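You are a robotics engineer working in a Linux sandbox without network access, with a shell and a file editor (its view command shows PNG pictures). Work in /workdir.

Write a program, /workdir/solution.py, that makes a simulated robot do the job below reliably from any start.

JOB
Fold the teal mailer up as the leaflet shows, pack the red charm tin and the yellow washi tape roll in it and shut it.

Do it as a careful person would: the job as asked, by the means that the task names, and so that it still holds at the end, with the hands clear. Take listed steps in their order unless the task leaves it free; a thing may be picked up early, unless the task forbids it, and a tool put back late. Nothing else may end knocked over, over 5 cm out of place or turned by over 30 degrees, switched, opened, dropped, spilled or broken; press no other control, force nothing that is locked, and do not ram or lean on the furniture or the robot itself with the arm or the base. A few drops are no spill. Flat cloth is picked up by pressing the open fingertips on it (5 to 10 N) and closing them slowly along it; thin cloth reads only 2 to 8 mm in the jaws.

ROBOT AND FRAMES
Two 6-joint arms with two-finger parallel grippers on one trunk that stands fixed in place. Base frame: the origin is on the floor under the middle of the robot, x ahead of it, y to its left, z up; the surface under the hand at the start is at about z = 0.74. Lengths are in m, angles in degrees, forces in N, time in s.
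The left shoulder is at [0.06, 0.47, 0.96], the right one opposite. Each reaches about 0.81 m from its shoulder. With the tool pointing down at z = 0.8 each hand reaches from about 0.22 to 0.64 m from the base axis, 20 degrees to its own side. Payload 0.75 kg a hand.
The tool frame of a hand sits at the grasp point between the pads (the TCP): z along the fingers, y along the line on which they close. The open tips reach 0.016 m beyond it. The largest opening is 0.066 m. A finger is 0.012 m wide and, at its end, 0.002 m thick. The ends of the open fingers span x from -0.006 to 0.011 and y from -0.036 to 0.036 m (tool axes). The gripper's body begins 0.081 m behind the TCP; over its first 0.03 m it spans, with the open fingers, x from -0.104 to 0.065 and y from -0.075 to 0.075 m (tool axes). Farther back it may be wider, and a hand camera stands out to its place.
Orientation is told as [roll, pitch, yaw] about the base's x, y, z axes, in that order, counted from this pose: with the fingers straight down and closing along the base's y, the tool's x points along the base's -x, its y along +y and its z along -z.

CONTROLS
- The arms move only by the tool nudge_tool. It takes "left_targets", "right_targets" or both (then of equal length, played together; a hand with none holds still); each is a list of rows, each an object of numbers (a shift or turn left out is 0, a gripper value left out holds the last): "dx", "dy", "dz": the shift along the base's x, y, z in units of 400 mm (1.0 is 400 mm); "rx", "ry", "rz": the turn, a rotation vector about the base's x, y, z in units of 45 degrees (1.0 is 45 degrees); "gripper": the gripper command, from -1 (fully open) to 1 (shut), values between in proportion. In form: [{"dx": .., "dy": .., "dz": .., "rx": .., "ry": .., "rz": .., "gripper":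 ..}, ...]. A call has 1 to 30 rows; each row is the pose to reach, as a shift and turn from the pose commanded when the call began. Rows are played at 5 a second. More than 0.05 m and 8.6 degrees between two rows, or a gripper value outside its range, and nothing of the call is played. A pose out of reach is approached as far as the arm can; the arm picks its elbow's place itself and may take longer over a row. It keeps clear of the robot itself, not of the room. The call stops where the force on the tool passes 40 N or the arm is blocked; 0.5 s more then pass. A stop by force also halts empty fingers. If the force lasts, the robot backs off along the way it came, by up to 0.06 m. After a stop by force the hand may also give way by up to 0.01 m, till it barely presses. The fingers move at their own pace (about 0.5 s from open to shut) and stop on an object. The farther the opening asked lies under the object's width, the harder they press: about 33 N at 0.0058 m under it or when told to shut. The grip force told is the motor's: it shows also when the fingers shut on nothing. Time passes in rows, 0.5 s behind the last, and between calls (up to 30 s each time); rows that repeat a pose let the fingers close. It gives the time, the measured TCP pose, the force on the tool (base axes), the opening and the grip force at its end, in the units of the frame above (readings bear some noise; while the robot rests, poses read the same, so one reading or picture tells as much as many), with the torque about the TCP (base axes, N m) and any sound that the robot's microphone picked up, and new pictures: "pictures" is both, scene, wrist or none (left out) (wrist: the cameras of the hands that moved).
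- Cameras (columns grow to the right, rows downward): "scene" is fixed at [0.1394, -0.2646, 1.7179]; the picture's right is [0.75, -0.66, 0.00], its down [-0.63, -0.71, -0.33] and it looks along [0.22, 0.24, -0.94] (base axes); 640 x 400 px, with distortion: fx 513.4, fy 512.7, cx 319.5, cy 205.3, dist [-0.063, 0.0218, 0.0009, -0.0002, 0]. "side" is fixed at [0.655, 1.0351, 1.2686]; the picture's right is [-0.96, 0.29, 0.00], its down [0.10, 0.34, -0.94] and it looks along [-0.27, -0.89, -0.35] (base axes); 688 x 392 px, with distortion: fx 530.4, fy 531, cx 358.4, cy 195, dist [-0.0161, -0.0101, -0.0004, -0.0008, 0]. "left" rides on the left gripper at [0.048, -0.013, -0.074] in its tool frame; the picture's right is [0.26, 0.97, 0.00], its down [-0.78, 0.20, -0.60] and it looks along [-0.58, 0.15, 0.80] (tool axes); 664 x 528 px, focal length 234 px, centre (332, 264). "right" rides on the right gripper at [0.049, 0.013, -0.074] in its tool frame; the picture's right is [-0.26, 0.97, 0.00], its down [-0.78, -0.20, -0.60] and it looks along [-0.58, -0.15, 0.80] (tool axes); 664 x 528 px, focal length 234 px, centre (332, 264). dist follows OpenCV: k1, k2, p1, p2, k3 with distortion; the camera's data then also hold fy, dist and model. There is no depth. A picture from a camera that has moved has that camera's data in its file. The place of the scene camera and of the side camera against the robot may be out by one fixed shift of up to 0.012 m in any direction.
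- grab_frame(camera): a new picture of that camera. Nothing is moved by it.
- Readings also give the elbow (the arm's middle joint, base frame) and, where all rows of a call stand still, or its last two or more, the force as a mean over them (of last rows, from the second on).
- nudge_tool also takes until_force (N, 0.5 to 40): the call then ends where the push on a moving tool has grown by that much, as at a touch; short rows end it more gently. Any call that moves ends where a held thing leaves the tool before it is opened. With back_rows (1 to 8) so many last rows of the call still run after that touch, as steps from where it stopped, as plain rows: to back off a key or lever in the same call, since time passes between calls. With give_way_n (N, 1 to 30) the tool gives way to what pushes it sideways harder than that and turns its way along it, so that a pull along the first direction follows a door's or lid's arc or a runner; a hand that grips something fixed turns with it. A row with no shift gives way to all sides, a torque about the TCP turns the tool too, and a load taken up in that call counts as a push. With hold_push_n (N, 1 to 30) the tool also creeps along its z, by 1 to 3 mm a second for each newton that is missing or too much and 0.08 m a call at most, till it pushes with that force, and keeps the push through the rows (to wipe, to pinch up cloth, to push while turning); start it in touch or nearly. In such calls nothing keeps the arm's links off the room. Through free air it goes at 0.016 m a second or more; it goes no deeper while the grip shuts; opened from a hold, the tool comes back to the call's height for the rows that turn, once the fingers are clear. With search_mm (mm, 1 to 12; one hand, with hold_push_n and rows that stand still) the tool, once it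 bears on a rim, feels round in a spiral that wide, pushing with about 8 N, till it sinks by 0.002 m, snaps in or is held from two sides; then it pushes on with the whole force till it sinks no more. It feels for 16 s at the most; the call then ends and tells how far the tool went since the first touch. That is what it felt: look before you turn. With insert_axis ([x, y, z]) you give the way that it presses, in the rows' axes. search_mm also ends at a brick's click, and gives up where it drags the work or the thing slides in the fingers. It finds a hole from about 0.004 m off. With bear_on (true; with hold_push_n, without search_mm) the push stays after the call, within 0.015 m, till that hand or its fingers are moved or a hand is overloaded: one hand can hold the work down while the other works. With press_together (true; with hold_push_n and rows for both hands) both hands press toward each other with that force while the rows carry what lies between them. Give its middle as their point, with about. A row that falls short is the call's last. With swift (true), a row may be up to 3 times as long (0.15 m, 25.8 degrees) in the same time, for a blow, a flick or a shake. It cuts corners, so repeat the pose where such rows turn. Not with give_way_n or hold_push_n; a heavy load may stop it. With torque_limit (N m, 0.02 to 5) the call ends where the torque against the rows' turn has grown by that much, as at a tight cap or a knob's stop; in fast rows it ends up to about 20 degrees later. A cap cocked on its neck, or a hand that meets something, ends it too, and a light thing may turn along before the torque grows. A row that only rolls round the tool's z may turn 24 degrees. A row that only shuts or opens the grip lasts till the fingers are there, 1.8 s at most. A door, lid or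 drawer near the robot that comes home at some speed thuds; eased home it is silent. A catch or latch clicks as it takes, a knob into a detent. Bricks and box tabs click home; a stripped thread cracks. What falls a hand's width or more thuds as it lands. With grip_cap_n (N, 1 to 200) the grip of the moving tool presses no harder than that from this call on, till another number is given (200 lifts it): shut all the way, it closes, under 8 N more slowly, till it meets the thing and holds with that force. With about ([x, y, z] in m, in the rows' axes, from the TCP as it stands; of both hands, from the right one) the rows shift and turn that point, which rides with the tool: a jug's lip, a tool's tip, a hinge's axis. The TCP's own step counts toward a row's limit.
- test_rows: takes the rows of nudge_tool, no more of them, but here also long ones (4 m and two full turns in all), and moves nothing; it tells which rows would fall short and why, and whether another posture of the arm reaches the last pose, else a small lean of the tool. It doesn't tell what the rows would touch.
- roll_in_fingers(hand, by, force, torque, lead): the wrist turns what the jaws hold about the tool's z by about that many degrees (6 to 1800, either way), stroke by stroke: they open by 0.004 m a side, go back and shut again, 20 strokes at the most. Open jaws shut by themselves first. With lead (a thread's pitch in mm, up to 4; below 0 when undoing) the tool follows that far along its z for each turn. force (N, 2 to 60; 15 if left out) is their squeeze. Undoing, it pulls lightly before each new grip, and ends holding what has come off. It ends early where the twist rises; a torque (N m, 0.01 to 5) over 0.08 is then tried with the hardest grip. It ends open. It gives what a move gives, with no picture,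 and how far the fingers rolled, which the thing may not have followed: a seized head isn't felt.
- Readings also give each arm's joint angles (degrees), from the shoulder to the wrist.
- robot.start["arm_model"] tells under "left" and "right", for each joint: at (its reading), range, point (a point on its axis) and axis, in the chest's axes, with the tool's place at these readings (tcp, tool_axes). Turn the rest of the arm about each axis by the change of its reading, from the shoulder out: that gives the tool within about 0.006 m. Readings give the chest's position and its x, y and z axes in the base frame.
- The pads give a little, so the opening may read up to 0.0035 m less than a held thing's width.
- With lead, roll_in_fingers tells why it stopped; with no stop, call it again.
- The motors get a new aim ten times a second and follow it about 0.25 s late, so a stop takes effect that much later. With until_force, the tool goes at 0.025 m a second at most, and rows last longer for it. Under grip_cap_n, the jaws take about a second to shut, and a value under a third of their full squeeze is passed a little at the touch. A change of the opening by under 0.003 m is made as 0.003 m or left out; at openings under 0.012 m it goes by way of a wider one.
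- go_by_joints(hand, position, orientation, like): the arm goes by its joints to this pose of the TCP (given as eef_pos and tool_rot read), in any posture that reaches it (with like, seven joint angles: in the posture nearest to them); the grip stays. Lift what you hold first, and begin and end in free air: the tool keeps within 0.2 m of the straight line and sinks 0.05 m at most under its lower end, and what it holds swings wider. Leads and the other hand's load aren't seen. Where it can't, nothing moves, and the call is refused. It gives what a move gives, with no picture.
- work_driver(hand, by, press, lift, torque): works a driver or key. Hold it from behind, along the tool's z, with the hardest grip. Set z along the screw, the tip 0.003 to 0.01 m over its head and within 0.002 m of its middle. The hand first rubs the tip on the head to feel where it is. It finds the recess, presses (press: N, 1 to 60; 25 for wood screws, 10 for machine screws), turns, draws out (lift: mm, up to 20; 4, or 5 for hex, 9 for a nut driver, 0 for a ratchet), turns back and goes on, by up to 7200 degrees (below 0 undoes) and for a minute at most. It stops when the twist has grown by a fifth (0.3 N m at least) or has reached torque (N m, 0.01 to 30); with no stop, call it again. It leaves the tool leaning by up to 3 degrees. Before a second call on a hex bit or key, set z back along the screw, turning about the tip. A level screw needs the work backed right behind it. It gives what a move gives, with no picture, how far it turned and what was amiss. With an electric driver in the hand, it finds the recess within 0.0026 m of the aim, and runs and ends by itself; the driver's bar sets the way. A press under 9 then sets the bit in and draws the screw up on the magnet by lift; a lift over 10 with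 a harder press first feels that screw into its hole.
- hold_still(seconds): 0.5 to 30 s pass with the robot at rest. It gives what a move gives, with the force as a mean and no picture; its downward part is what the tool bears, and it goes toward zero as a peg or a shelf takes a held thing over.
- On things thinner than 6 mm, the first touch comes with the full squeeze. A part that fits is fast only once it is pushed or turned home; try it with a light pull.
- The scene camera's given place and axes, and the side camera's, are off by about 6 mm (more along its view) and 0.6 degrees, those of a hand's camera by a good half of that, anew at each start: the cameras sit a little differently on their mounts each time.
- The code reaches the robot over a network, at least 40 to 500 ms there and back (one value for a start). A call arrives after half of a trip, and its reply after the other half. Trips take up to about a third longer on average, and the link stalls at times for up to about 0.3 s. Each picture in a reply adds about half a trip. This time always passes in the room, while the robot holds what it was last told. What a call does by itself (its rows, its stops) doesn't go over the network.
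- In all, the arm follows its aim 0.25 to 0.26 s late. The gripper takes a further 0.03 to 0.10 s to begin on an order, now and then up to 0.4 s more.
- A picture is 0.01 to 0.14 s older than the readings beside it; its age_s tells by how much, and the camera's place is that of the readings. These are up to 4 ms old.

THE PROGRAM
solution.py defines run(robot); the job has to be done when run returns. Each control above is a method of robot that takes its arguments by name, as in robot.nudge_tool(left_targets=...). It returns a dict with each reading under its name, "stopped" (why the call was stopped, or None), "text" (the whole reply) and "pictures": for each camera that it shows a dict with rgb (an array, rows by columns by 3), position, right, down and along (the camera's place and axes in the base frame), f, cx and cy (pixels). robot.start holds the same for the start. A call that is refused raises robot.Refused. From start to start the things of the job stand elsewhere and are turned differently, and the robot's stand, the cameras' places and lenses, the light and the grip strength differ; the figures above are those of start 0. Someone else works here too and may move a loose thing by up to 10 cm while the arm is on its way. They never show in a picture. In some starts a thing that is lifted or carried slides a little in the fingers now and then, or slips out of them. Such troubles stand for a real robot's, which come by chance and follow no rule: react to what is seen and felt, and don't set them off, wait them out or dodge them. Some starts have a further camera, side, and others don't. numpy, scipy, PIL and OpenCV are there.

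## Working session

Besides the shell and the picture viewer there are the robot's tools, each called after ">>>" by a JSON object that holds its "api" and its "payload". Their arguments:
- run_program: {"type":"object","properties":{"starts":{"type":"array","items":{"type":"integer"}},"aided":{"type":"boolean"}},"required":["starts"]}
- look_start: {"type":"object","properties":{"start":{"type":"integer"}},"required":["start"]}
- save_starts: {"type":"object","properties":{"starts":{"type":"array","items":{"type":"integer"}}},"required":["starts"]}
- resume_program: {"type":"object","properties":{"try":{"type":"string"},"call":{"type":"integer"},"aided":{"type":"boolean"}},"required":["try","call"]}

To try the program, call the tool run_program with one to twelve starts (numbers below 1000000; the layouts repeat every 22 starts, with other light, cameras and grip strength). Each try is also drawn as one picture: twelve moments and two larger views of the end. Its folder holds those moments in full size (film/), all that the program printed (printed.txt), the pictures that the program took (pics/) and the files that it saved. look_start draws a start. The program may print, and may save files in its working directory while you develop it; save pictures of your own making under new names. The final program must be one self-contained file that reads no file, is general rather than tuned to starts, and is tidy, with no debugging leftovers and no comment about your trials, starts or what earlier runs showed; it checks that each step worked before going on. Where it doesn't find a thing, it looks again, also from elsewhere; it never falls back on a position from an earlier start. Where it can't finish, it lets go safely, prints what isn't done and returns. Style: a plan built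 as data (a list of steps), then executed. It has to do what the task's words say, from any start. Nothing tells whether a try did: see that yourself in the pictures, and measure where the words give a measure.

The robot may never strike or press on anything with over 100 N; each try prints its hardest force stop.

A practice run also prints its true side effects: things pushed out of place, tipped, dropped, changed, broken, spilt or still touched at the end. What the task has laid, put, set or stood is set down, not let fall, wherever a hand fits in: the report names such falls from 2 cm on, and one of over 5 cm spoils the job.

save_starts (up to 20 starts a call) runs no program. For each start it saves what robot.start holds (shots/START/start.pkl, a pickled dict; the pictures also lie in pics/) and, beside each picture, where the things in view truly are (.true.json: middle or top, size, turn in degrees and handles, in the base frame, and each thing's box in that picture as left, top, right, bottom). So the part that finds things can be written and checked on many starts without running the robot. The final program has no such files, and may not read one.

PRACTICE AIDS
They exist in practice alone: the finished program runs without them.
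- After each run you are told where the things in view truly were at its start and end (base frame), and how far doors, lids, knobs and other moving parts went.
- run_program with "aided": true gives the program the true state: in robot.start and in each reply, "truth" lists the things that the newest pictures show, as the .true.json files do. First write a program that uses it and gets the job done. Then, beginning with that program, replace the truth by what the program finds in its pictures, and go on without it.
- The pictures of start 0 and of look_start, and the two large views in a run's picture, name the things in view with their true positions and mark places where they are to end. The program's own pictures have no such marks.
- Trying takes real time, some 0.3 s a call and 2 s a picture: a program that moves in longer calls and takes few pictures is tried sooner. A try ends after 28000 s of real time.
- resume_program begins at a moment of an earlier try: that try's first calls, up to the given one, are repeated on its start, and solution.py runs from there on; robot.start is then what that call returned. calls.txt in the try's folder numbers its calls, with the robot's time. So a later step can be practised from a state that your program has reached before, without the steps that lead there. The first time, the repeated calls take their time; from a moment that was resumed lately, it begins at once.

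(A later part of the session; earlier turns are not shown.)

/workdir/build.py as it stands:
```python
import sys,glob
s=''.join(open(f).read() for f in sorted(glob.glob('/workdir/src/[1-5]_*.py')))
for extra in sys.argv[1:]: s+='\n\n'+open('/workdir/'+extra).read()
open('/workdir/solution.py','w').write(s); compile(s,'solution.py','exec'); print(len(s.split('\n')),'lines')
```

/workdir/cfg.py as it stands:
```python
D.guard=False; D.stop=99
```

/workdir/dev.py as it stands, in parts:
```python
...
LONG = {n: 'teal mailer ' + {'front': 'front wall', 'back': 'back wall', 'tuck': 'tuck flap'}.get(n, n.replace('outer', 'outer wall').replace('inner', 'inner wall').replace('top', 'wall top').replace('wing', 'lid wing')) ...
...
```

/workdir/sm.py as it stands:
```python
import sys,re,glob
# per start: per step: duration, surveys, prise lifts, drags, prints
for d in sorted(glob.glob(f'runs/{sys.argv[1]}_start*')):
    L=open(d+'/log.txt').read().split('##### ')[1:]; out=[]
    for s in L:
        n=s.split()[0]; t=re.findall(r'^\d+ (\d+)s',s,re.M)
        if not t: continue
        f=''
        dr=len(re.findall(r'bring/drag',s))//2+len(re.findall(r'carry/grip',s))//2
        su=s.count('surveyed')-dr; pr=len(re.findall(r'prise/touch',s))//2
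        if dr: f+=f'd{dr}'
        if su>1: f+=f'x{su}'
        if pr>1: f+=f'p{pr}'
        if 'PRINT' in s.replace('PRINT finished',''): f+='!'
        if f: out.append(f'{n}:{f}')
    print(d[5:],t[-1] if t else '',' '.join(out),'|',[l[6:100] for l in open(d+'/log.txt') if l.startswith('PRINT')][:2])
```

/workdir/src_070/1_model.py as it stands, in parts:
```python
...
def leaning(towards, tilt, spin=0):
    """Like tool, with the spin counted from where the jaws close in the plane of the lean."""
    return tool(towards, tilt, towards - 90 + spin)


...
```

```bash
cd /workdir
python3 build.py dev.py cfg.py; python3 smoke.py 1 2>&1 | tail -3
```

```text
1586 lines
roll the left side wall in: the left inner would not come off the table
roll the right side wall in: the right inner would not come off the table
finished
```

>>> {"api": "run_program", "payload": {"starts": [22,23,25,26,27,28,29,30,32,33], "aided": true}}

```text
start 22: the program ran to its end; ended at 137 s after 110 calls; force stops 0; side effects: none; picture: runs/076_start22/film.png
truly, at the start (base frame, m): teal mailer middle [0.265, -0.062, 0.741], turned -82.0 degrees; red charm tin middle [0.362, -0.361, 0.749], turned -57.0 degrees; teal mailer inside top [0.269, -0.061, 0.743], turned -82.0 degrees; yellow washi tape roll middle [0.327, 0.247, 0.748], turned -96.0 degrees; teal mailer left back ear middle [0.332, 0.059, 0.741], turned to 0.0 degrees (shut 90.0, open 0.0); teal mailer left lid wing middle [0.42, 0.061, 0.741], turned to 0.0 degrees (shut 90.0, open 0.0); teal mailer left outer wall middle [0.247, 0.055, 0.741], turned to -0.0 degrees (shut 90.0, open 0.0); teal mailer left wall top middle [0.243, 0.087, 0.741], turned to 0.0 degrees (shut 90.0, open 0.0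); teal mailer left inner wall middle [0.238, 0.119, 0.741], turned to 0.0 degrees (shut 90.0, open 0.0); teal mailer back wall middle [0.35, -0.049, 0.741], turned to -0.0 degrees (shut 90.0, open 0.0); teal mailer lid middle [0.433, -0.037, 0.741], turned to -0.0 degrees (shut 90.0, open 0.0); teal mailer right inner wall middle [0.292, -0.243, 0.741], turned to 0.0 degrees (shut 90.0, open 0.0); teal mailer left front ear middle [0.165, 0.034, 0.741], turned to -0.0 degrees (shut 90.0, open 0.0); teal mailer tuck flap middle [0.513, -0.025, 0.741], turned to -0.0 degrees (shut 90.0, open 0.0); teal mailer right wall top middle [0.287, -0.211, 0.741], turned to 0.0 degrees (shut 90.0, open 0.0); teal mailer right back ear middle [0.365, -0.158, 0.741], turned to 0.0 degrees (shut 90.0, open 0.0)
truly, at the end (base frame, m): teal mailer middle [0.265, -0.062, 0.741], turned -82.0 degrees; red charm tin middle [0.362, -0.361, 0.749], turned -57.0 degrees; teal mailer inside top [0.269, -0.061, 0.743], turned -82.0 degrees; yellow washi tape roll middle [0.275, 0.294, 0.748], turned -92.0 degrees; teal mailer left inner wall middle [0.238, 0.119, 0.741], turned to 0.0 degrees (shut 90.0, open 0.0); teal mailer left wall top middle [0.243, 0.087, 0.741], turned to 0.0 degrees (shut 90.0, open 0.0); teal mailer right inner wall middle [0.292, -0.243, 0.741], turned to 0.0 degrees (shut 90.0, open 0.0); teal mailer right wall top middle [0.287, -0.211, 0.741], turned to 0.0 degrees (shut 90.0, open 0.0); teal mailer left back ear middle [0.332, 0.059, 0.741], turned to 0.0 degrees (shut 90.0, open 0.0); teal mailer right outer wall middle [0.282, -0.179, 0.741], turned to -0.0 degrees (shut 90.0, open 0.0); teal mailer left outer wall middle [0.247, 0.055, 0.741], turned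 to -0.0 degrees (shut 90.0, open 0.0); teal mailer right back ear middle [0.365, -0.158, 0.741], turned to 0.0 degrees (shut 90.0, open 0.0); teal mailer left lid wing middle [0.42, 0.061, 0.741], turned to 0.0 degrees (shut 90.0, open 0.0); teal mailer right front ear middle [0.197, -0.183, 0.741], turned to -0.0 degrees (shut 90.0, open 0.0); teal mailer left front ear middle [0.165, 0.034, 0.741], turned to -0.0 degrees (shut 90.0, open 0.0); teal mailer right lid wing middle [0.449, -0.134, 0.741], turned to 0.0 degrees (shut 90.0, open 0.0)
truly, parts that move: teal mailer left back ear turns from 90 (shut) to 0 (open) degrees: 0 at the start, 0 to 0 on the way, 0 at the end; teal mailer left lid wing turns from 90 (shut) to 0 (open) degrees: 0 at the start, 0 to 0 on the way, 0 at the end; teal mailer left outer wall turns from 90 (shut) to 0 (open) degrees: -0 at the start, -0 to -0 on the way, -0 at the end; teal mailer left wall top turns from 90 (shut) to 0 (open) degrees: 0 at the start, 0 to 0 on the way, 0 at the end; teal mailer left inner wall turns from 90 (shut) to 0 (open) degrees: 0 at the start, 0 to 0 on the way, 0 at the end; teal mailer back wall turns from 90 (shut) to 0 (open) degrees: -0 at the start, -0 to -0 on the way, -0 at the end; teal mailer lid turns from 90 (shut) to 0 (open) degrees: -0 at the start, -0 to -0 on the way, -0 at the end; teal mailer right inner wall turns from 90 (shut) to 0 (open) degrees: 0 at the start, 0 to 0 on the way, 0 at the end
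move the yellow washi tape roll out of the way: the yellow washi tape roll is not in the fingers
move the yellow washi tape roll out of the way: left hand out of reach, approached as far as the arm can: row 7 (row 7: the arm would meet the robot's body; short by 0.005 m and 0.0 degrees)
move the yellow washi tape roll out of the way: left hand out of reach, approached as far as the arm can: row 7 (row 7: the arm would meet the robot's body; short by 0.005 m and 0.0 degrees)
move the yellow washi tape roll out of the way: left hand out of reach, approached as far as the arm can: row 7 (row 7: the arm would meet the robot's body; short by 0.005 m and 0.0 degrees)
Not done: move the yellow washi tape roll out of the way

start 23: the program ran to its end; ended at 315 s after 183 calls; force stops 0; side effects: none; picture: runs/076_start23/film.png
truly, at the start (base frame, m): teal mailer middle [0.331, -0.11, 0.741], turned -109.0 degrees; red charm tin middle [0.384, -0.396, 0.749], turned -102.0 degrees; teal mailer inside top [0.334, -0.112, 0.743], turned -109.0 degrees; yellow washi tape roll middle [0.359, 0.201, 0.748], turned -106.0 degrees; teal mailer right back ear middle [0.375, -0.242, 0.741], turned to 0.0 degrees (shut 90.0, open 0.0); teal mailer right wall top middle [0.282, -0.253, 0.741], turned to 0.0 degrees (shut 90.0, open 0.0); teal mailer right inner wall middle [0.271, -0.283, 0.741], turned to 0.0 degrees (shut 90.0, open 0.0); teal mailer right outer wall middle [0.292, -0.222, 0.741], turned to -0.0 degrees (shut 90.0, open 0.0); teal mailer left front ear middle [0.286, 0.021, 0.741], turned to -0.0 degrees (shut 90.0, open 0.0); teal mailer right lid wing middle [0.461, -0.259, 0.741], turned to 0.0 degrees (shut 90.0, open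 0.0); teal mailer left outer wall middle [0.369, 0.001, 0.741], turned to -0.0 degrees (shut 90.0, open 0.0); teal mailer left wall top middle [0.38, 0.032, 0.741], turned to 0.0 degrees (shut 90.0, open 0.0); teal mailer front wall middle [0.25, -0.082, 0.741], turned to 0.0 degrees (shut 90.0, open 0.0); teal mailer left inner wall middle [0.39, 0.063, 0.741], turned to 0.0 degrees (shut 90.0, open 0.0); teal mailer back wall middle [0.412, -0.138, 0.741], turned to -0.0 degrees (shut 90.0, open 0.0); teal mailer right front ear middle [0.215, -0.187, 0.741], turned to -0.0 degrees (shut 90.0, open 0.0)
truly, at the end (base frame, m): teal mailer middle [0.306, 0.006, 0.742], turned -84.0 degrees; red charm tin middle [0.384, -0.396, 0.749], turned -102.0 degrees; teal mailer inside top [0.31, 0.006, 0.743], turned -84.0 degrees; yellow washi tape roll middle [0.366, 0.352, 0.748], turned -100.0 degrees; teal mailer left inner wall middle [0.287, 0.188, 0.742], turned to 0.1 degrees (shut 90.0, open 0.0); teal mailer right inner wall middle [0.324, -0.176, 0.742], turned to 0.2 degrees (shut 90.0, open 0.0); teal mailer left wall top middle [0.291, 0.156, 0.742], turned to -0.1 degrees (shut 90.0, open 0.0); teal mailer right wall top middle [0.321, -0.144, 0.742], turned to -0.1 degrees (shut 90.0, open 0.0); teal mailer left outer wall middle [0.294, 0.123, 0.742], turned to 0.1 degrees (shut 90.0, open 0.0); teal mailer right outer wall middle [0.318, -0.111, 0.742], turned to 0.1 degrees (shut 90.0, open 0.0); teal mailer left back ear middle [0.379, 0.124, 0.742], turned to 0.1 degrees (shut 90.0, open 0.0); teal mailer right front ear middle [0.233, -0.112, 0.742], turned to 0.1 degrees (shut 90.0, open 0.0); teal mailer left front ear middle [0.211, 0.107, 0.742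], turned to 0.1 degrees (shut 90.0, open 0.0); teal mailer right back ear middle [0.399, -0.078, 0.765], turned to 71.2 degrees (shut 90.0, open 0.0); teal mailer left lid wing middle [0.466, 0.121, 0.742], turned to 0.2 degrees (shut 90.0, open 0.0); teal mailer back wall middle [0.392, 0.015, 0.742], turned to -0.0 degrees (shut 90.0, open 0.0)
truly, parts that move: teal mailer right back ear turns from 90 (shut) to 0 (open) degrees: 0 at the start, -0.1 to 162.1 on the way, 71.2 at the end; teal mailer right wall top turns from 90 (shut) to 0 (open) degrees: 0 at the start, -0.2 to 0 on the way, -0.1 at the end; teal mailer right inner wall turns from 90 (shut) to 0 (open) degrees: 0 at the start, 0 to 0.3 on the way, 0.2 at the end; teal mailer right outer wall turns from 90 (shut) to 0 (open) degrees: -0 at the start, -0 to 0.2 on the way, 0.1 at the end; teal mailer left front ear turns from 90 (shut) to 0 (open) degrees: -0 at the start, -0 to 0.1 on the way, 0.1 at the end; teal mailer right lid wing turns from 90 (shut) to 0 (open) degrees: 0 at the start, 0 to 0.3 on the way, 0.3 at the end; teal mailer left outer wall turns from 90 (shut) to 0 (open) degrees: -0 at the start, -0 to 0.1 on the way, 0.1 at the end; teal mailer left wall top turns from 90 (shut) to 0 (open) degrees: 0 at the start, -0.2 to 0 on the way, -0.1 at the end
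Not done: tip the back wall up

start 25: the program ran to its end; ended at 912 s after 522 calls; force stops 0; side effects: none; picture: runs/076_start25/film.png
truly, at the start (base frame, m): teal mailer middle [0.296, 0.088, 0.741], turned -108.0 degrees; red charm tin middle [0.403, -0.215, 0.749], turned -123.0 degrees; teal mailer inside top [0.3, 0.087, 0.743], turned -108.0 degrees; yellow washi tape roll middle [0.453, 0.402, 0.748], turned -103.0 degrees; teal mailer right back ear middle [0.344, -0.042, 0.741], turned to 0.0 degrees (shut 90.0, open 0.0); teal mailer right lid wing middle [0.43, -0.057, 0.741], turned to 0.0 degrees (shut 90.0, open 0.0); teal mailer back wall middle [0.379, 0.063, 0.741], turned to -0.0 degrees (shut 90.0, open 0.0); teal mailer right outer wall middle [0.261, -0.024, 0.741], turned to -0.0 degrees (shut 90.0, open 0.0); teal mailer right wall top middle [0.251, -0.055, 0.741], turned to 0.0 degrees (shut 90.0, open 0.0); teal mailer left wall top middle [0.342, 0.232, 0.741], turned to 0.0 degrees (shut 90.0, open 0.0); teal mailer left inner wall middle [0.351, 0.263, 0.741], turned to 0.0 degrees (shut 90.0, open 0.0); teal mailer left outer wall middle [0.332, 0.201, 0.741], turned to -0.0 degrees (shut 90.0, open 0.0); teal mailer lid middle [0.459, 0.037, 0.741], turned to -0.0 degrees (shut 90.0, open 0.0); teal mailer right inner wall middle [0.241, -0.086, 0.741], turned to 0.0 degrees (shut 90.0, open 0.0); teal mailer left front ear middle [0.249, 0.219, 0.741], turned to -0.0 degrees (shut 90.0, open 0.0); teal mailer left back ear middle [0.41, 0.168, 0.741], turned to 0.0 degrees (shut 90.0, open 0.0)
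truly, at the end (base frame, m): teal mailer middle [0.35, -0.002, 0.741], turned -88.0 degrees; red charm tin middle [0.357, -0.036, 0.752], turned 1.0 degrees; teal mailer inside top [0.354, -0.002, 0.743], turned -88.0 degrees; yellow washi tape roll middle [0.351, 0.029, 0.751], turned -106.0 degrees; teal mailer right wall top middle [0.353, -0.087, 0.8], turned to 92.8 degrees (shut 90.0, open 0.0); teal mailer left wall top middle [0.348, 0.083, 0.801], turned to 89.7 degrees (shut 90.0, open 0.0); teal mailer right outer wall middle [0.353, -0.09, 0.771], turned to 89.5 degrees (shut 90.0, open 0.0); teal mailer left outer wall middle [0.347, 0.087, 0.771], turned to 89.5 degrees (shut 90.0, open 0.0); teal mailer right front ear middle [0.321, -0.088, 0.77], turned to 89.5 degrees (shut 90.0, open 0.0); teal mailer right inner wall middle [0.353, -0.083, 0.771], turned to 86.5 degrees (shut 90.0, open 0.0); teal mailer right lid wing middle [0.353, -0.079, 0.776], turned to 89.5 degrees (shut 90.0, open 0.0); teal mailer left inner wall middle [0.348, 0.079, 0.772], turned to 89.6 degrees (shut 90.0, open 0.0); teal mailer left front ear middle [0.316, 0.082, 0.77], turned to 89.5 degrees (shut 90.0, open 0.0); teal mailer right back ear middle [0.384, -0.086, 0.769], turned to 89.5 degrees (shut 90.0, open 0.0); teal mailer left back ear middle [0.379, 0.084, 0.769], turned to 89.5 degrees (shut 90.0, open 0.0); teal mailer left lid wing middle [0.348, 0.074, 0.777], turned to 93.9 degrees (shut 90.0, open 0.0)
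truly, parts that move: teal mailer right back ear turns from 90 (shut) to 0 (open) degrees: 0 at the start, -22.4 to 145.9 on the way, 89.5 at the end; teal mailer right lid wing turns from 90 (shut) to 0 (open) degrees: 0 at the start, 0 to 153.5 on the way, 89.5 at the end; teal mailer back wall turns from 90 (shut) to 0 (open) degrees: -0 at the start, -0 to 145.2 on the way, 91 at the end; teal mailer right outer wall turns from 90 (shut) to 0 (open) degrees: -0 at the start, -0 to 90.5 on the way, 89.5 at the end; teal mailer right wall top turns from 90 (shut) to 0 (open) degrees: 0 at the start, -0.5 to 99.6 on the way, 92.8 at the end; teal mailer left wall top turns from 90 (shut) to 0 (open) degrees: 0 at the start, -0.6 to 98.4 on the way, 89.7 at the end; teal mailer left inner wall turns from 90 (shut) to 0 (open) degrees: 0 at the start, 0 to 111.9 on the way, 89.6 at the end; teal mailer left outer wall turns from 90 (shut) to 0 (open) degrees: -0 at the start, -0.1 to 91 on the way, 89.5 at the end
finished

start 26: the program ran to its end; ended at 824 s after 490 calls; force stops 0; side effects: none; picture: runs/076_start26/film.png
truly, at the start (base frame, m): teal mailer middle [0.344, 0.051, 0.741], turned -91.0 degrees; red charm tin middle [0.48, -0.298, 0.749], turned -87.0 degrees; teal mailer inside top [0.348, 0.051, 0.743], turned -91.0 degrees; yellow washi tape roll middle [0.433, 0.339, 0.748], turned -84.0 degrees; teal mailer left inner wall middle [0.346, 0.234, 0.741], turned to 0.0 degrees (shut 90.0, open 0.0); teal mailer left wall top middle [0.345, 0.202, 0.741], turned to 0.0 degrees (shut 90.0, open 0.0); teal mailer left back ear middle [0.43, 0.16, 0.741], turned to 0.0 degrees (shut 90.0, open 0.0); teal mailer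 left outer wall middle [0.345, 0.169, 0.741], turned to -0.0 degrees (shut 90.0, open 0.0); teal mailer left lid wing middle [0.516, 0.148, 0.741], turned to 0.0 degrees (shut 90.0, open 0.0); teal mailer left front ear middle [0.26, 0.162, 0.741], turned to -0.0 degrees (shut 90.0, open 0.0); teal mailer back wall middle [0.43, 0.05, 0.741], turned to -0.0 degrees (shut 90.0, open 0.0); teal mailer lid middle [0.514, 0.049, 0.741], turned to -0.0 degrees (shut 90.0, open 0.0); teal mailer right front ear middle [0.258, -0.058, 0.741], turned to -0.0 degrees (shut 90.0, open 0.0); teal mailer right wall top middle [0.342, -0.1, 0.741], turned to 0.0 degrees (shut 90.0, open 0.0); teal mailer right outer wall middle [0.343, -0.067, 0.741], turned to -0.0 degrees (shut 90.0, open 0.0); teal mailer right inner wall middle [0.342, -0.132, 0.741], turned to 0.0 degrees (shut 90.0, open 0.0)
truly, at the end (base frame, m): teal mailer middle [0.355, -0.005, 0.741], turned -89.0 degrees; red charm tin middle [0.361, -0.037, 0.752], turned 4.0 degrees; teal mailer inside top [0.359, -0.005, 0.743], turned -89.0 degrees; yellow washi tape roll middle [0.355, 0.028, 0.751], turned -82.0 degrees; teal mailer right wall top middle [0.357, -0.09, 0.8], turned to 91.6 degrees (shut 90.0, open 0.0); teal mailer left wall top middle [0.353, 0.08, 0.8], turned to 92.6 degrees (shut 90.0, open 0.0); teal mailer right outer wall middle [0.357, -0.094, 0.771], turned to 89.5 degrees (shut 90.0, open 0.0); teal mailer left outer wall middle [0.353, 0.083, 0.771], turned to 89.5 degrees (shut 90.0, open 0.0); teal mailer right front ear middle [0.325, -0.091, 0.77], turned to 89.5 degrees (shut 90.0, open 0.0); teal mailer right inner wall middle [0.356, -0.086, 0.771], turned to 87.8 degrees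 (shut 90.0, open 0.0); teal mailer right lid wing middle [0.357, -0.081, 0.777], turned to 93.6 degrees (shut 90.0, open 0.0); teal mailer right back ear middle [0.388, -0.089, 0.769], turned to 89.5 degrees (shut 90.0, open 0.0); teal mailer left inner wall middle [0.353, 0.076, 0.771], turned to 86.7 degrees (shut 90.0, open 0.0); teal mailer left front ear middle [0.321, 0.079, 0.77], turned to 89.5 degrees (shut 90.0, open 0.0); teal mailer left lid wing middle [0.354, 0.071, 0.777], turned to 92.8 degrees (shut 90.0, open 0.0); teal mailer left back ear middle [0.384, 0.081, 0.769], turned to 89.5 degrees (shut 90.0, open 0.0)
truly, parts that move: teal mailer left inner wall turns from 90 (shut) to 0 (open) degrees: 0 at the start, 0 to 110.2 on the way, 86.7 at the end; teal mailer left wall top turns from 90 (shut) to 0 (open) degrees: 0 at the start, -0.6 to 94.5 on the way, 92.6 at the end; teal mailer left back ear turns from 90 (shut) to 0 (open) degrees: 0 at the start, -22.2 to 147.9 on the way, 89.5 at the end; teal mailer left outer wall turns from 90 (shut) to 0 (open) degrees: -0 at the start, -0.1 to 92 on the way, 89.5 at the end; teal mailer left lid wing turns from 90 (shut) to 0 (open) degrees: 0 at the start, 0 to 158.7 on the way, 92.8 at the end; teal mailer left front ear turns from 90 (shut) to 0 (open) degrees: -0 at the start, -43.1 to 161.1 on the way, 89.5 at the end; teal mailer back wall turns from 90 (shut) to 0 (open) degrees: -0 at the start, -0 to 145.8 on the way, 90.9 at the end; teal mailer lid turns from 90 (shut) to 0 (open) degrees: -0 at the start, -4.4 to 91.5 on the way, 91.5 at the end
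finished

start 27: the program ran to its end; ended at 932 s after 518 calls; force stops 0; side effects: none; picture: runs/076_start27/film.png
truly, at the start (base frame, m): teal mailer middle [0.373, 0.094, 0.741], turned -82.0 degrees; red charm tin middle [0.394, -0.19, 0.749], turned -86.0 degrees; teal mailer inside top [0.377, 0.095, 0.743], turned -82.0 degrees; yellow washi tape roll middle [0.438, 0.4, 0.748], turned -90.0 degrees; teal mailer right inner wall middle [0.399, -0.087, 0.741], turned to 0.0 degrees (shut 90.0, open 0.0); teal mailer right wall top middle [0.394, -0.055, 0.741], turned to 0.0 degrees (shut 90.0, open 0.0); teal mailer right front ear middle [0.305, -0.027, 0.741], turned to -0.0 degrees (shut 90.0, open 0.0); teal mailer right outer wall middle [0.39, -0.023, 0.741], turned to -0.0 degrees (shut 90.0, open 0.0); teal mailer left wall top middle [0.352, 0.243, 0.741], turned to 0.0 degrees (shut 90.0, open 0.0); teal mailer left outer wall middle [0.356, 0.211, 0.741], turned to -0.0 degrees (shut 90.0, open 0.0); teal mailer left inner wall middle [0.347, 0.275, 0.741], turned to 0.0 degrees (shut 90.0, open 0.0); teal mailer right back ear middle [0.472, -0.003, 0.741], turned to 0.0 degrees (shut 90.0, open 0.0); teal mailer left front ear middle [0.274, 0.191, 0.741], turned to -0.0 degrees (shut 90.0, open 0.0); teal mailer left back ear middle [0.441, 0.215, 0.741], turned to 0.0 degrees (shut 90.0, open 0.0); teal mailer front wall middle [0.288, 0.082, 0.741], turned to 0.0 degrees (shut 90.0, open 0.0); teal mailer back wall middle [0.458, 0.106, 0.741], turned to -0.0 degrees (shut 90.0, open 0.0)
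truly, at the end (base frame, m): teal mailer middle [0.351, -0.004, 0.741], turned -88.0 degrees; red charm tin middle [0.357, -0.036, 0.752], turned 6.0 degrees; teal mailer inside top [0.355, -0.004, 0.743], turned -88.0 degrees; yellow washi tape roll middle [0.35, 0.029, 0.751], turned -93.0 degrees; teal mailer right wall top middle [0.353, -0.089, 0.8], turned to 91.5 degrees (shut 90.0, open 0.0); teal mailer left wall top middle [0.348, 0.081, 0.8], turned to 92.7 degrees (shut 90.0, open 0.0); teal mailer right outer wall middle [0.353, -0.092, 0.771], turned to 89.5 degrees (shut 90.0, open 0.0); teal mailer left outer wall middle [0.348, 0.085, 0.771], turned to 89.5 degrees (shut 90.0, open 0.0); teal mailer right front ear middle [0.321, -0.09, 0.77], turned to 89.5 degrees (shut 90.0, open 0.0); teal mailer right inner wall middle [0.353, -0.085, 0.771], turned to 87.8 degrees (shut 90.0, open 0.0); teal mailer right lid wing middle [0.353, -0.08, 0.777], turned to 92.5 degrees (shut 90.0, open 0.0); teal mailer left inner wall middle [0.348, 0.077, 0.771], turned to 86.6 degrees (shut 90.0, open 0.0); teal mailer left back ear middle [0.379, 0.082, 0.769], turned to 89.5 degrees (shut 90.0, open 0.0); teal mailer left lid wing middle [0.349, 0.072, 0.777], turned to 92.1 degrees (shut 90.0, open 0.0); teal mailer left front ear middle [0.316, 0.08, 0.77], turned to 89.5 degrees (shut 90.0, open 0.0); teal mailer right back ear middle [0.384, -0.088, 0.769], turned to 89.5 degrees (shut 90.0, open 0.0)
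truly, parts that move: teal mailer right inner wall turns from 90 (shut) to 0 (open) degrees: 0 at the start, 0 to 110.1 on the way, 87.8 at the end; teal mailer right wall top turns from 90 (shut) to 0 (open) degrees: 0 at the start, -0.5 to 99.6 on the way, 91.5 at the end; teal mailer right front ear turns from 90 (shut) to 0 (open) degrees: -0 at the start, -37.7 to 160.2 on the way, 89.5 at the end; teal mailer right outer wall turns from 90 (shut) to 0 (open) degrees: -0 at the start, -0.1 to 90.5 on the way, 89.5 at the end; teal mailer left wall top turns from 90 (shut) to 0 (open) degrees: 0 at the start, -0.5 to 98.6 on the way, 92.7 at the end; teal mailer left outer wall turns from 90 (shut) to 0 (open) degrees: -0 at the start, -0 to 90.9 on the way, 89.5 at the end; teal mailer left inner wall turns from 90 (shut) to 0 (open) degrees: 0 at the start, -0.1 to 108.5 on the way, 86.6 at the end; teal mailer right back ear turns from 90 (shut) to 0 (open) degrees: 0 at the start, -24.5 to 147.4 on the way, 89.5 at the end
finished

start 28: the program ran to its end; ended at 1073 s after 511 calls; force stops 0; side effects: none; picture: runs/076_start28/film.png
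truly, at the start (base frame, m): teal mailer middle [0.287, 0.017, 0.741], turned -77.0 degrees; red charm tin middle [0.33, -0.334, 0.749], turned -71.0 degrees; teal mailer inside top [0.291, 0.018, 0.743], turned -77.0 degrees; yellow washi tape roll middle [0.386, 0.318, 0.748], turned -104.0 degrees; teal mailer left back ear middle [0.345, 0.143, 0.741], turned to 0.0 degrees (shut 90.0, open 0.0); teal mailer left lid wing middle [0.432, 0.151, 0.741], turned to 0.0 degrees (shut 90.0, open 0.0); teal mailer right wall top middle [0.321, -0.13, 0.741], turned to 0.0 degrees (shut 90.0, open 0.0); teal mailer right outer wall middle [0.313, -0.098, 0.741], turned to -0.0 degrees (shut 90.0, open 0.0); teal mailer right inner wall middle [0.328, -0.162, 0.741], turned to 0.0 degrees (shut 90.0, open 0.0); teal mailer left wall top middle [0.253, 0.164, 0.741], turned to 0.0 degrees (shut 90.0, open 0.0); teal mailer right back ear middle [0.394, -0.072, 0.741], turned to 0.0 degrees (shut 90.0, open 0.0); teal mailer left outer wall middle [0.261, 0.132, 0.741], turned to -0.0 degrees (shut 90.0, open 0.0); teal mailer left inner wall middle [0.246, 0.195, 0.741], turned to 0.0 degrees (shut 90.0, open 0.0); teal mailer right front ear middle [0.229, -0.109, 0.741], turned to -0.0 degrees (shut 90.0, open 0.0); teal mailer back wall middle [0.371, 0.036, 0.741], turned to -0.0 degrees (shut 90.0, open 0.0); teal mailer lid middle [0.453, 0.055, 0.741], turned to -0.0 degrees (shut 90.0, open 0.0)
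truly, at the end (base frame, m): teal mailer middle [0.352, 0.0, 0.741], turned -88.0 degrees; red charm tin middle [0.36, -0.035, 0.752], turned 10.0 degrees; teal mailer inside top [0.356, 0.0, 0.743], turned -88.0 degrees; yellow washi tape roll middle [0.352, 0.033, 0.751], turned -102.0 degrees; teal mailer right wall top middle [0.356, -0.085, 0.8], turned to 93.0 degrees (shut 90.0, open 0.0); teal mailer left wall top middle [0.349, 0.085, 0.8], turned to 90.5 degrees (shut 90.0, open 0.0); teal mailer right outer wall middle [0.356, -0.088, 0.771], turned to 89.5 degrees (shut 90.0, open 0.0); teal mailer left outer wall middle [0.349, 0.089, 0.771], turned to 89.5 degrees (shut 90.0, open 0.0); teal mailer right front ear middle [0.324, -0.086, 0.77], turned to 89.5 degrees (shut 90.0, open 0.0); teal mailer right inner wall middle [0.356, -0.081, 0.771], turned to 86.3 degrees (shut 90.0, open 0.0); teal mailer right lid wing middle [0.356, -0.076, 0.777], turned to 91.9 degrees (shut 90.0, open 0.0); teal mailer left inner wall middle [0.349, 0.082, 0.771], turned to 88.8 degrees (shut 90.0, open 0.0); teal mailer right back ear middle [0.387, -0.084, 0.769], turned to 89.5 degrees (shut 90.0, open 0.0); teal mailer left front ear middle [0.317, 0.084, 0.77], turned to 89.5 degrees (shut 90.0, open 0.0); teal mailer left back ear middle [0.38, 0.087, 0.769], turned to 89.5 degrees (shut 90.0, open 0.0); teal mailer left lid wing middle [0.35, 0.076, 0.777], turned to 94.4 degrees (shut 90.0, open 0.0)
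truly, parts that move: teal mailer left back ear turns from 90 (shut) to 0 (open) degrees: 0 at the start, -19.5 to 148.7 on the way, 89.5 at the end; teal mailer left lid wing turns from 90 (shut) to 0 (open) degrees: 0 at the start, 0 to 161.1 on the way, 94.4 at the end; teal mailer right wall top turns from 90 (shut) to 0 (open) degrees: 0 at the start, -0.6 to 99.5 on the way, 93 at the end; teal mailer right outer wall turns from 90 (shut) to 0 (open) degrees: -0 at the start, -0.1 to 90.5 on the way, 89.5 at the end; teal mailer right inner wall turns from 90 (shut) to 0 (open) degrees: 0 at the start, 0 to 109.2 on the way, 86.3 at the end; teal mailer left wall top turns from 90 (shut) to 0 (open) degrees: 0 at the start, -0.6 to 98.9 on the way, 90.5 at the end; teal mailer right back ear turns from 90 (shut) to 0 (open) degrees: 0 at the start, -22.3 to 146.2 on the way, 89.5 at the end; teal mailer left outer wall turns from 90 (shut) to 0 (open) degrees: -0 at the start, -0.1 to 90.6 on the way, 89.5 at the end
finished

start 29: the program ran to its end; ended at 919 s after 524 calls; force stops 0; side effects: none; picture: runs/076_start29/film.png
truly, at the start (base frame, m): teal mailer middle [0.342, 0.126, 0.741], turned -76.0 degrees; red charm tin middle [0.443, -0.246, 0.749], turned -110.0 degrees; teal mailer inside top [0.346, 0.127, 0.743], turned -76.0 degrees; yellow washi tape roll middle [0.406, 0.43, 0.748], turned -112.0 degrees; teal mailer right wall top middle [0.378, -0.021, 0.741], turned to 0.0 degrees (shut 90.0, open 0.0); teal mailer right inner wall middle [0.386, -0.052, 0.741], turned to 0.0 degrees (shut 90.0, open 0.0); teal mailer right outer wall middle [0.371, 0.011, 0.741], turned to -0.0 degrees (shut 90.0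, open 0.0); teal mailer right front ear middle [0.286, -0.001, 0.741], turned to -0.0 degrees (shut 90.0, open 0.0); teal mailer right back ear middle [0.451, 0.039, 0.741], turned to 0.0 degrees (shut 90.0, open 0.0); teal mailer front wall middle [0.259, 0.105, 0.741], turned to 0.0 degrees (shut 90.0, open 0.0); teal mailer back wall middle [0.426, 0.146, 0.741], turned to -0.0 degrees (shut 90.0, open 0.0); teal mailer right lid wing middle [0.532, 0.071, 0.741], turned to 0.0 degrees (shut 90.0, open 0.0); teal mailer left wall top middle [0.306, 0.272, 0.741], turned to 0.0 degrees (shut 90.0, open 0.0); teal mailer left outer wall middle [0.314, 0.24, 0.741], turned to -0.0 degrees (shut 90.0, open 0.0); teal mailer left back ear middle [0.398, 0.252, 0.741], turned to 0.0 degrees (shut 90.0, open 0.0); teal mailer left inner wall middle [0.298, 0.303, 0.741], turned to 0.0 degrees (shut 90.0, open 0.0)
truly, at the end (base frame, m): teal mailer middle [0.348, 0.001, 0.741], turned -87.0 degrees; red charm tin middle [0.354, -0.03, 0.752], turned 8.0 degrees; teal mailer inside top [0.352, 0.002, 0.743], turned -87.0 degrees; yellow washi tape roll middle [0.345, 0.035, 0.751], turned -118.0 degrees; teal mailer left wall top middle [0.343, 0.087, 0.8], turned to 90.6 degrees (shut 90.0, open 0.0); teal mailer right wall top middle [0.353, -0.084, 0.8], turned to 92.9 degrees (shut 90.0, open 0.0); teal mailer left outer wall middle [0.343, 0.09, 0.771], turned to 89.5 degrees (shut 90.0, open 0.0); teal mailer right outer wall middle [0.353, -0.087, 0.771], turned to 89.5 degrees (shut 90.0, open 0.0); teal mailer right front ear middle [0.321, -0.085, 0.77], turned to 89.5 degrees (shut 90.0, open 0.0); teal mailer left inner wall middle [0.343, 0.083, 0.771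], turned to 88.8 degrees (shut 90.0, open 0.0); teal mailer left front ear middle [0.311, 0.085, 0.77], turned to 89.5 degrees (shut 90.0, open 0.0); teal mailer left lid wing middle [0.344, 0.077, 0.777], turned to 93.7 degrees (shut 90.0, open 0.0); teal mailer right inner wall middle [0.353, -0.08, 0.771], turned to 86.4 degrees (shut 90.0, open 0.0); teal mailer left back ear middle [0.374, 0.088, 0.769], turned to 89.5 degrees (shut 90.0, open 0.0); teal mailer right lid wing middle [0.353, -0.074, 0.777], turned to 93.1 degrees (shut 90.0, open 0.0); teal mailer right back ear middle [0.384, -0.082, 0.769], turned to 89.5 degrees (shut 90.0, open 0.0)
truly, parts that move: teal mailer right wall top turns from 90 (shut) to 0 (open) degrees: 0 at the start, -0.6 to 99 on the way, 92.9 at the end; teal mailer right inner wall turns from 90 (shut) to 0 (open) degrees: 0 at the start, 0 to 107.3 on the way, 86.4 at the end; teal mailer right outer wall turns from 90 (shut) to 0 (open) degrees: -0 at the start, -0.1 to 90.5 on the way, 89.5 at the end; teal mailer right front ear turns from 90 (shut) to 0 (open) degrees: -0 at the start, -33.7 to 158.5 on the way, 89.5 at the end; teal mailer right back ear turns from 90 (shut) to 0 (open) degrees: 0 at the start, -23.1 to 152.6 on the way, 89.5 at the end; teal mailer front wall turns from 90 (shut) to 0 (open) degrees: 0 at the start, 0 to 148.2 on the way, 89.4 at the end; teal mailer back wall turns from 90 (shut) to 0 (open) degrees: -0 at the start, -0 to 145.6 on the way, 90.9 at the end; teal mailer right lid wing turns from 90 (shut) to 0 (open) degrees: 0 at the start, 0 to 159.1 on the way, 93.1 at the end
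finished

start 30: the program ran to its end; ended at 948 s after 518 calls; force stops 0; side effects: none; picture: runs/076_start30/film.png
truly, at the start (base frame, m): teal mailer middle [0.37, 0.025, 0.741], turned -124.0 degrees; red charm tin middle [0.499, -0.333, 0.749], turned -75.0 degrees; teal mailer inside top [0.373, 0.023, 0.743], turned -124.0 degrees; yellow washi tape roll middle [0.47, 0.308, 0.748], turned -102.0 degrees; teal mailer right inner wall middle [0.269, -0.128, 0.741], turned to 0.0 degrees (shut 90.0, open 0.0); teal mailer right wall top middle [0.287, -0.101, 0.741], turned to 0.0 degrees (shut 90.0, open 0.0); teal mailer right back ear middle [0.38, -0.113, 0.741], turned to 0.0 degrees (shut 90.0, open 0.0); teal mailer right outer wall middle [0.305, -0.074, 0.741], turned to -0.0 degrees (shut 90.0, open 0.0); teal mailer left front ear middle [0.36, 0.163, 0.741], turned to -0.0 degrees (shut 90.0, open 0.0); teal mailer front wall middle [0.299, 0.072, 0.741], turned to 0.0 degrees (shut 90.0, open 0.0); teal mailer right lid wing middle [0.459, -0.152, 0.741], turned to 0.0 degrees (shut 90.0, open 0.0); teal mailer left outer wall middle [0.435, 0.123, 0.741], turned to -0.0 degrees (shut 90.0, open 0.0); teal mailer right front ear middle [0.239, -0.02, 0.741], turned to -0.0 degrees (shut 90.0, open 0.0); teal mailer left wall top middle [0.453, 0.151, 0.741], turned to 0.0 degrees (shut 90.0, open 0.0); teal mailer back wall middle [0.442, -0.023, 0.741], turned to -0.0 degrees (shut 90.0, open 0.0); teal mailer left inner wall middle [0.471, 0.178, 0.741], turned to 0.0 degrees (shut 90.0, open 0.0)
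truly, at the end (base frame, m): teal mailer middle [0.347, -0.006, 0.741], turned -88.0 degrees; red charm tin middle [0.351, -0.035, 0.752], turned 3.0 degrees; teal mailer inside top [0.351, -0.006, 0.743], turned -88.0 degrees; yellow washi tape roll middle [0.346, 0.028, 0.751], turned -93.0 degrees; teal mailer right wall top middle [0.35, -0.091, 0.8], turned to 91.9 degrees (shut 90.0, open 0.0); teal mailer left wall top middle [0.345, 0.079, 0.8], turned to 92.6 degrees (shut 90.0, open 0.0); teal mailer right outer wall middle [0.35, -0.095, 0.771], turned to 89.5 degrees (shut 90.0, open 0.0); teal mailer right front ear middle [0.318, -0.092, 0.77], turned to 89.5 degrees (shut 90.0, open 0.0); teal mailer right inner wall middle [0.349, -0.087, 0.771], turned to 87.4 degrees (shut 90.0, open 0.0); teal mailer right lid wing middle [0.35, -0.081, 0.777], turned to 94.6 degrees (shut 90.0, open 0.0); teal mailer left outer wall middle [0.345, 0.082, 0.771], turned to 89.5 degrees (shut 90.0, open 0.0); teal mailer right back ear middle [0.381, -0.09, 0.769], turned to 89.5 degrees (shut 90.0, open 0.0); teal mailer left inner wall middle [0.345, 0.075, 0.771], turned to 86.7 degrees (shut 90.0, open 0.0); teal mailer left lid wing middle [0.346, 0.071, 0.777], turned to 90.3 degrees (shut 90.0, open 0.0); teal mailer left front ear middle [0.313, 0.078, 0.77], turned to 89.5 degrees (shut 90.0, open 0.0); teal mailer left back ear middle [0.376, 0.08, 0.769], turned to 89.5 degrees (shut 90.0, open 0.0)
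truly, parts that move: teal mailer right inner wall turns from 90 (shut) to 0 (open) degrees: 0 at the start, 0 to 105.9 on the way, 87.4 at the end; teal mailer right wall top turns from 90 (shut) to 0 (open) degrees: 0 at the start, -0.5 to 99.1 on the way, 91.9 at the end; teal mailer right back ear turns from 90 (shut) to 0 (open) degrees: 0 at the start, -21.2 to 149.9 on the way, 89.5 at the end; teal mailer right outer wall turns from 90 (shut) to 0 (open) degrees: -0 at the start, -0.1 to 90.5 on the way, 89.5 at the end; teal mailer left front ear turns from 90 (shut) to 0 (open) degrees: -0 at the start, -36.3 to 162 on the way, 89.5 at the end; teal mailer front wall turns from 90 (shut) to 0 (open) degrees: 0 at the start, 0 to 148.8 on the way, 89.4 at the end; teal mailer right lid wing turns from 90 (shut) to 0 (open) degrees: 0 at the start, -22.5 to 161.4 on the way, 94.6 at the end; teal mailer left outer wall turns from 90 (shut) to 0 (open) degrees: -0 at the start, -0.1 to 90.7 on the way, 89.5 at the end
finished

start 32: the program ran to its end; ended at 978 s after 525 calls; force stops 0; side effects: none; picture: runs/076_start32/film.png
truly, at the start (base frame, m): teal mailer middle [0.367, 0.106, 0.741], turned -78.0 degrees; red charm tin middle [0.417, -0.236, 0.749], turned -77.0 degrees; teal mailer inside top [0.37, 0.107, 0.743], turned -78.0 degrees; yellow washi tape roll middle [0.453, 0.436, 0.748], turned -82.0 degrees; teal mailer right inner wall middle [0.405, -0.073, 0.741], turned to 0.0 degrees (shut 90.0, open 0.0); teal mailer right wall top middle [0.399, -0.041, 0.741], turned to 0.0 degrees (shut 90.0, open 0.0); teal mailer right front ear middle [0.307, -0.019, 0.741], turned to -0.0 degrees (shut 90.0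, open 0.0); teal mailer right outer wall middle [0.392, -0.009, 0.741], turned to -0.0 degrees (shut 90.0, open 0.0); teal mailer left inner wall middle [0.328, 0.285, 0.741], turned to 0.0 degrees (shut 90.0, open 0.0); teal mailer left wall top middle [0.335, 0.253, 0.741], turned to 0.0 degrees (shut 90.0, open 0.0); teal mailer left back ear middle [0.426, 0.231, 0.741], turned to 0.0 degrees (shut 90.0, open 0.0); teal mailer right back ear middle [0.473, 0.017, 0.741], turned to 0.0 degrees (shut 90.0, open 0.0); teal mailer left outer wall middle [0.342, 0.221, 0.741], turned to -0.0 degrees (shut 90.0, open 0.0); teal mailer front wall middle [0.283, 0.088, 0.741], turned to 0.0 degrees (shut 90.0, open 0.0); teal mailer left lid wing middle [0.513, 0.239, 0.741], turned to 0.0 degrees (shut 90.0, open 0.0); teal mailer left front ear middle [0.261, 0.195, 0.741], turned to -0.0 degrees (shut 90.0, open 0.0)
truly, at the end (base frame, m): teal mailer middle [0.351, -0.001, 0.741], turned -88.0 degrees; red charm tin middle [0.356, -0.031, 0.752], turned 3.0 degrees; teal mailer inside top [0.355, -0.001, 0.743], turned -88.0 degrees; yellow washi tape roll middle [0.349, 0.035, 0.751], turned -81.0 degrees; teal mailer right wall top middle [0.353, -0.086, 0.8], turned to 92.9 degrees (shut 90.0, open 0.0); teal mailer left wall top middle [0.349, 0.084, 0.801], turned to 90.1 degrees (shut 90.0, open 0.0); teal mailer right outer wall middle [0.353, -0.089, 0.771], turned to 89.5 degrees (shut 90.0, open 0.0); teal mailer right front ear middle [0.321, -0.087, 0.77], turned to 89.5 degrees (shut 90.0, open 0.0); teal mailer left outer wall middle [0.348, 0.088, 0.771], turned to 89.5 degrees (shut 90.0, open 0.0); teal mailer right inner wall middle [0.353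, -0.082, 0.771], turned to 86.4 degrees (shut 90.0, open 0.0); teal mailer right lid wing middle [0.354, -0.077, 0.777], turned to 92.5 degrees (shut 90.0, open 0.0); teal mailer right back ear middle [0.384, -0.085, 0.769], turned to 89.5 degrees (shut 90.0, open 0.0); teal mailer left front ear middle [0.317, 0.083, 0.77], turned to 89.5 degrees (shut 90.0, open 0.0); teal mailer left inner wall middle [0.349, 0.08, 0.772], turned to 89.2 degrees (shut 90.0, open 0.0); teal mailer left lid wing middle [0.349, 0.075, 0.777], turned to 92.1 degrees (shut 90.0, open 0.0); teal mailer left back ear middle [0.38, 0.085, 0.769], turned to 89.5 degrees (shut 90.0, open 0.0)
truly, parts that move: teal mailer right inner wall turns from 90 (shut) to 0 (open) degrees: 0 at the start, -0.2 to 109.5 on the way, 86.4 at the end; teal mailer right wall top turns from 90 (shut) to 0 (open) degrees: 0 at the start, -0.5 to 99.5 on the way, 92.9 at the end; teal mailer right front ear turns from 90 (shut) to 0 (open) degrees: -0 at the start, -16.4 to 162.3 on the way, 89.5 at the end; teal mailer right outer wall turns from 90 (shut) to 0 (open) degrees: -0 at the start, -0.1 to 90.5 on the way, 89.5 at the end; teal mailer left inner wall turns from 90 (shut) to 0 (open) degrees: 0 at the start, -0.1 to 112 on the way, 89.2 at the end; teal mailer left wall top turns from 90 (shut) to 0 (open) degrees: 0 at the start, -0.5 to 96.2 on the way, 90.1 at the end; teal mailer left back ear turns from 90 (shut) to 0 (open) degrees: 0 at the start, -21.9 to 145.9 on the way, 89.5 at the end; teal mailer right back ear turns from 90 (shut) to 0 (open) degrees: 0 at the start, -23.4 to 143.9 on the way, 89.5 at the end
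finished

start 33: the program ran to its end; ended at 904 s after 495 calls; force stops 0; side effects: none; picture: runs/076_start33/film.png
truly, at the start (base frame, m): teal mailer middle [0.306, -0.002, 0.741], turned -63.0 degrees; red charm tin middle [0.401, -0.335, 0.749], turned -73.0 degrees; teal mailer inside top [0.31, 0.0, 0.743], turned -63.0 degrees; yellow washi tape roll middle [0.399, 0.307, 0.748], turned -106.0 degrees; teal mailer left back ear middle [0.332, 0.134, 0.741], turned to 0.0 degrees (shut 90.0, open 0.0); teal mailer right outer wall middle [0.36, -0.107, 0.741], turned to -0.0 degrees (shut 90.0, open 0.0); teal mailer left outer wall middle [0.253, 0.103, 0.741], turned to -0.0 degrees (shut 90.0, open 0.0); teal mailer right front ear middle [0.281, -0.138, 0.741], turned to -0.0 degrees (shut 90.0, open 0.0); teal mailer right wall top middle [0.375, -0.136, 0.741], turned to 0.0 degrees (shut 90.0, open 0.0); teal mailer left wall top middle [0.238, 0.132, 0.741], turned to 0.0 degrees (shut 90.0, open 0.0); teal mailer left lid wing middle [0.414, 0.164, 0.741], turned to 0.0 degrees (shut 90.0, open 0.0); teal mailer right inner wall middle [0.39, -0.165, 0.741], turned to 0.0 degrees (shut 90.0, open 0.0); teal mailer left inner wall middle [0.223, 0.161, 0.741], turned to 0.0 degrees (shut 90.0, open 0.0); teal mailer back wall middle [0.383, 0.037, 0.741], turned to -0.0 degrees (shut 90.0, open 0.0); teal mailer front wall middle [0.23, -0.041, 0.741], turned to 0.0 degrees (shut 90.0, open 0.0); teal mailer right back ear middle [0.432, -0.061, 0.741], turned to 0.0 degrees (shut 90.0, open 0.0)
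truly, at the end (base frame, m): teal mailer middle [0.336, -0.003, 0.741], turned -88.0 degrees; red charm tin middle [0.34, -0.034, 0.752], turned 4.0 degrees; teal mailer inside top [0.34, -0.003, 0.743], turned -88.0 degrees; yellow washi tape roll middle [0.338, 0.031, 0.751], turned -101.0 degrees; teal mailer right wall top middle [0.339, -0.089, 0.8], turned to 92.9 degrees (shut 90.0, open 0.0); teal mailer left wall top middle [0.333, 0.082, 0.8], turned to 90.7 degrees (shut 90.0, open 0.0); teal mailer right outer wall middle [0.34, -0.092, 0.771], turned to 89.5 degrees (shut 90.0, open 0.0); teal mailer left outer wall middle [0.333, 0.085, 0.771], turned to 89.5 degrees (shut 90.0, open 0.0); teal mailer right front ear middle [0.308, -0.09, 0.77], turned to 89.5 degrees (shut 90.0, open 0.0); teal mailer right inner wall middle [0.339, -0.085, 0.771], turned to 86.4 degrees (shut 90.0, open 0.0); teal mailer right lid wing middle [0.34, -0.08, 0.777], turned to 91.9 degrees (shut 90.0, open 0.0); teal mailer left inner wall middle [0.334, 0.078, 0.771], turned to 88.6 degrees (shut 90.0, open 0.0); teal mailer left front ear middle [0.302, 0.08, 0.77], turned to 89.5 degrees (shut 90.0, open 0.0); teal mailer left back ear middle [0.364, 0.083, 0.769], turned to 89.5 degrees (shut 90.0, open 0.0); teal mailer left lid wing middle [0.334, 0.072, 0.777], turned to 93.7 degrees (shut 90.0, open 0.0); teal mailer right back ear middle [0.37, -0.087, 0.769], turned to 89.5 degrees (shut 90.0, open 0.0)
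truly, parts that move: teal mailer left back ear turns from 90 (shut) to 0 (open) degrees: 0 at the start, -14.9 to 149.1 on the way, 89.5 at the end; teal mailer right outer wall turns from 90 (shut) to 0 (open) degrees: -0 at the start, -0.1 to 90.5 on the way, 89.5 at the end; teal mailer left outer wall turns from 90 (shut) to 0 (open) degrees: -0 at the start, -0.1 to 90.7 on the way, 89.5 at the end; teal mailer right front ear turns from 90 (shut) to 0 (open) degrees: -0 at the start, -39 to 162.1 on the way, 89.5 at the end; teal mailer right wall top turns from 90 (shut) to 0 (open) degrees: 0 at the start, -0.6 to 98.3 on the way, 92.9 at the end; teal mailer left wall top turns from 90 (shut) to 0 (open) degrees: 0 at the start, -0.5 to 98.3 on the way, 90.7 at the end; teal mailer left lid wing turns from 90 (shut) to 0 (open) degrees: 0 at the start, 0 to 159.7 on the way, 93.7 at the end; teal mailer right inner wall turns from 90 (shut) to 0 (open) degrees: 0 at the start, 0 to 110.1 on the way, 86.4 at the end
finished
```

```bash
cd /workdir
python3 sm.py 076 | cut -c1-100; awk '/##### 3 /{f=1} f' runs/076_start22/log.txt | sed -e 's/carry_out\///' | cut -c1-130 | grep -v "stand_off\|withdraw" | head -24;  awk '/##### 3 /{f=1} /##### 4 /{f=0} f' runs/070_start12/log.txt | sed -e 's/carry_out\///' | cut -c1-130 | grep -v "stand_off\|withdraw" | head -24
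```

```text
076_start22 137 3:x4! | ['move the yellow washi tape roll out of the way: the yellow washi tape roll
076_start23 314 4:d4x3! | ['Not done: tip the back wall up\n']
076_start25  4:d1 6:d1 11:d1p2 12:d1 | ['finished\n']
076_start26  4:d1 6:d1 12:d1 | ['finished\n']
076_start27  4:d3 6:d1 12:d1 | ['finished\n']
076_start28  4:d1x2 6:d1 11:d1 12:d1 | ['finished\n']
076_start29  4:d3 6:d1 11:d1 12:d1 | ['finished\n']
076_start30  4:d3 6:d1 12:d1 | ['finished\n']
076_start32  4:d3 6:d1 11:d1 12:d1 | ['finished\n']
076_start33  4:d1 6:d1 11:d1 12:d1 | ['finished\n']
##### 3 move the yellow washi tape roll out of the way
39 SPOT yel scene 0.68 324,248 err -4,0
39 SPOT yel scene 0.68 324,248 err -4,0
40 48s fetch/jump left | 1,-4,-1  |  
41 SPOT yel left 0.86 324,251 err -4,4
42 51s clear_away/fetch l:e(0,0,-1) w26 4N | 1,-4,-1  |  
43 52s fetch/grip l:e(1,0,-1) w0 5N | 1,-4,-1  |  
PRINT move the yellow washi tape roll out of the way: the yellow washi tape roll is not in the fingers
53 LOOK slr 264,-58,9 err [-1.0, 3.9, 0.9] ag [0.86, 0.8, 0.89] 0.5s 
=== 53 surveyed
54 67s find/jump left | 1,-4,-1  |  
57 SPOT yel scene 0.65 272,295 err -3,1
57 SPOT yel left 0.94 271,298 err -4,4
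57 SPOT yel scene 0.65 272,295 err -3,1
57 SPOT yel left 0.94 271,298 err -4,4
58 71s fetch/jump left | 1,-4,-1  |  
59 SPOT yel left 0.91 271,298 err -4,4
60 74s clear_away/fetch l:e(-1,0,5) w26 4N | 1,-4,-1  |  left hand out of reach, approached as far as the arm can: row 7 (row 7: t
PRINT move the yellow washi tape roll out of the way: left hand out of reach, approached as far as the arm can: row 7 (row 7: the 
70 LOOK slr 264,-58,9 err [-1.0, 3.8, 0.9] ag [0.86, 0.79, 0.89] 0.6s 
=== 70 surveyed
71 88s find/jump left | 1,-4,-1  |  
74 SPOT yel scene 0.66 272,295 err -4,1
74 SPOT yel left 0.94 272,298 err -4,4
##### 3 move the yellow washi tape roll out of the way
31 SPOT yel scene 0.83 440,264 err 6,0
31 SPOT yel left 0.76 438,264 err 6,0
31 SPOT yel right 0.54 438,259 err 4,-5
31 SPOT yel scene 0.83 440,264 err 6,0
31 SPOT yel left 0.76 438,264 err 6,0
31 SPOT yel right 0.54 438,259 err 4,-5
32 52s fetch/jump left | -5,-1,0  |  
33 SPOT yel left 0.92 440,266 err 7,2
34 56s clear_away/fetch l:e(-1,-1,1) w26 3N | -5,-1,0  |  
35 57s fetch/grip l:e(0,0,0) w0 3N | -5,-1,0  |  
PRINT move the yellow washi tape roll out of the way: the yellow washi tape roll is not in the fingers
45 LOOK slr 355,-39,8 err [5.5, 1.0, -0.1] ag [0.82, 0.88, 0.89] 1.0s 
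=== 45 surveyed
45 SPOT yel scene 0.89 450,166 err 6,1
45 SPOT yel left 0.86 450,166 err 6,2
45 SPOT yel right 0.56 450,166 err 6,2
45 SPOT yel scene 0.89 450,166 err 6,1
45 SPOT yel left 0.86 450,166 err 6,2
45 SPOT yel right 0.56 450,166 err 6,2
46 76s fetch/jump left | -5,-1,0  |  
47 SPOT yel left 0.95 450,166 err 6,1
48 80s clear_away/fetch l:e(-1,1,0) w26 4N | -5,-1,0  |  
49 81s fetch/grip l:e(-1,0,0) w10 5N | -5,-1,0  |  
```

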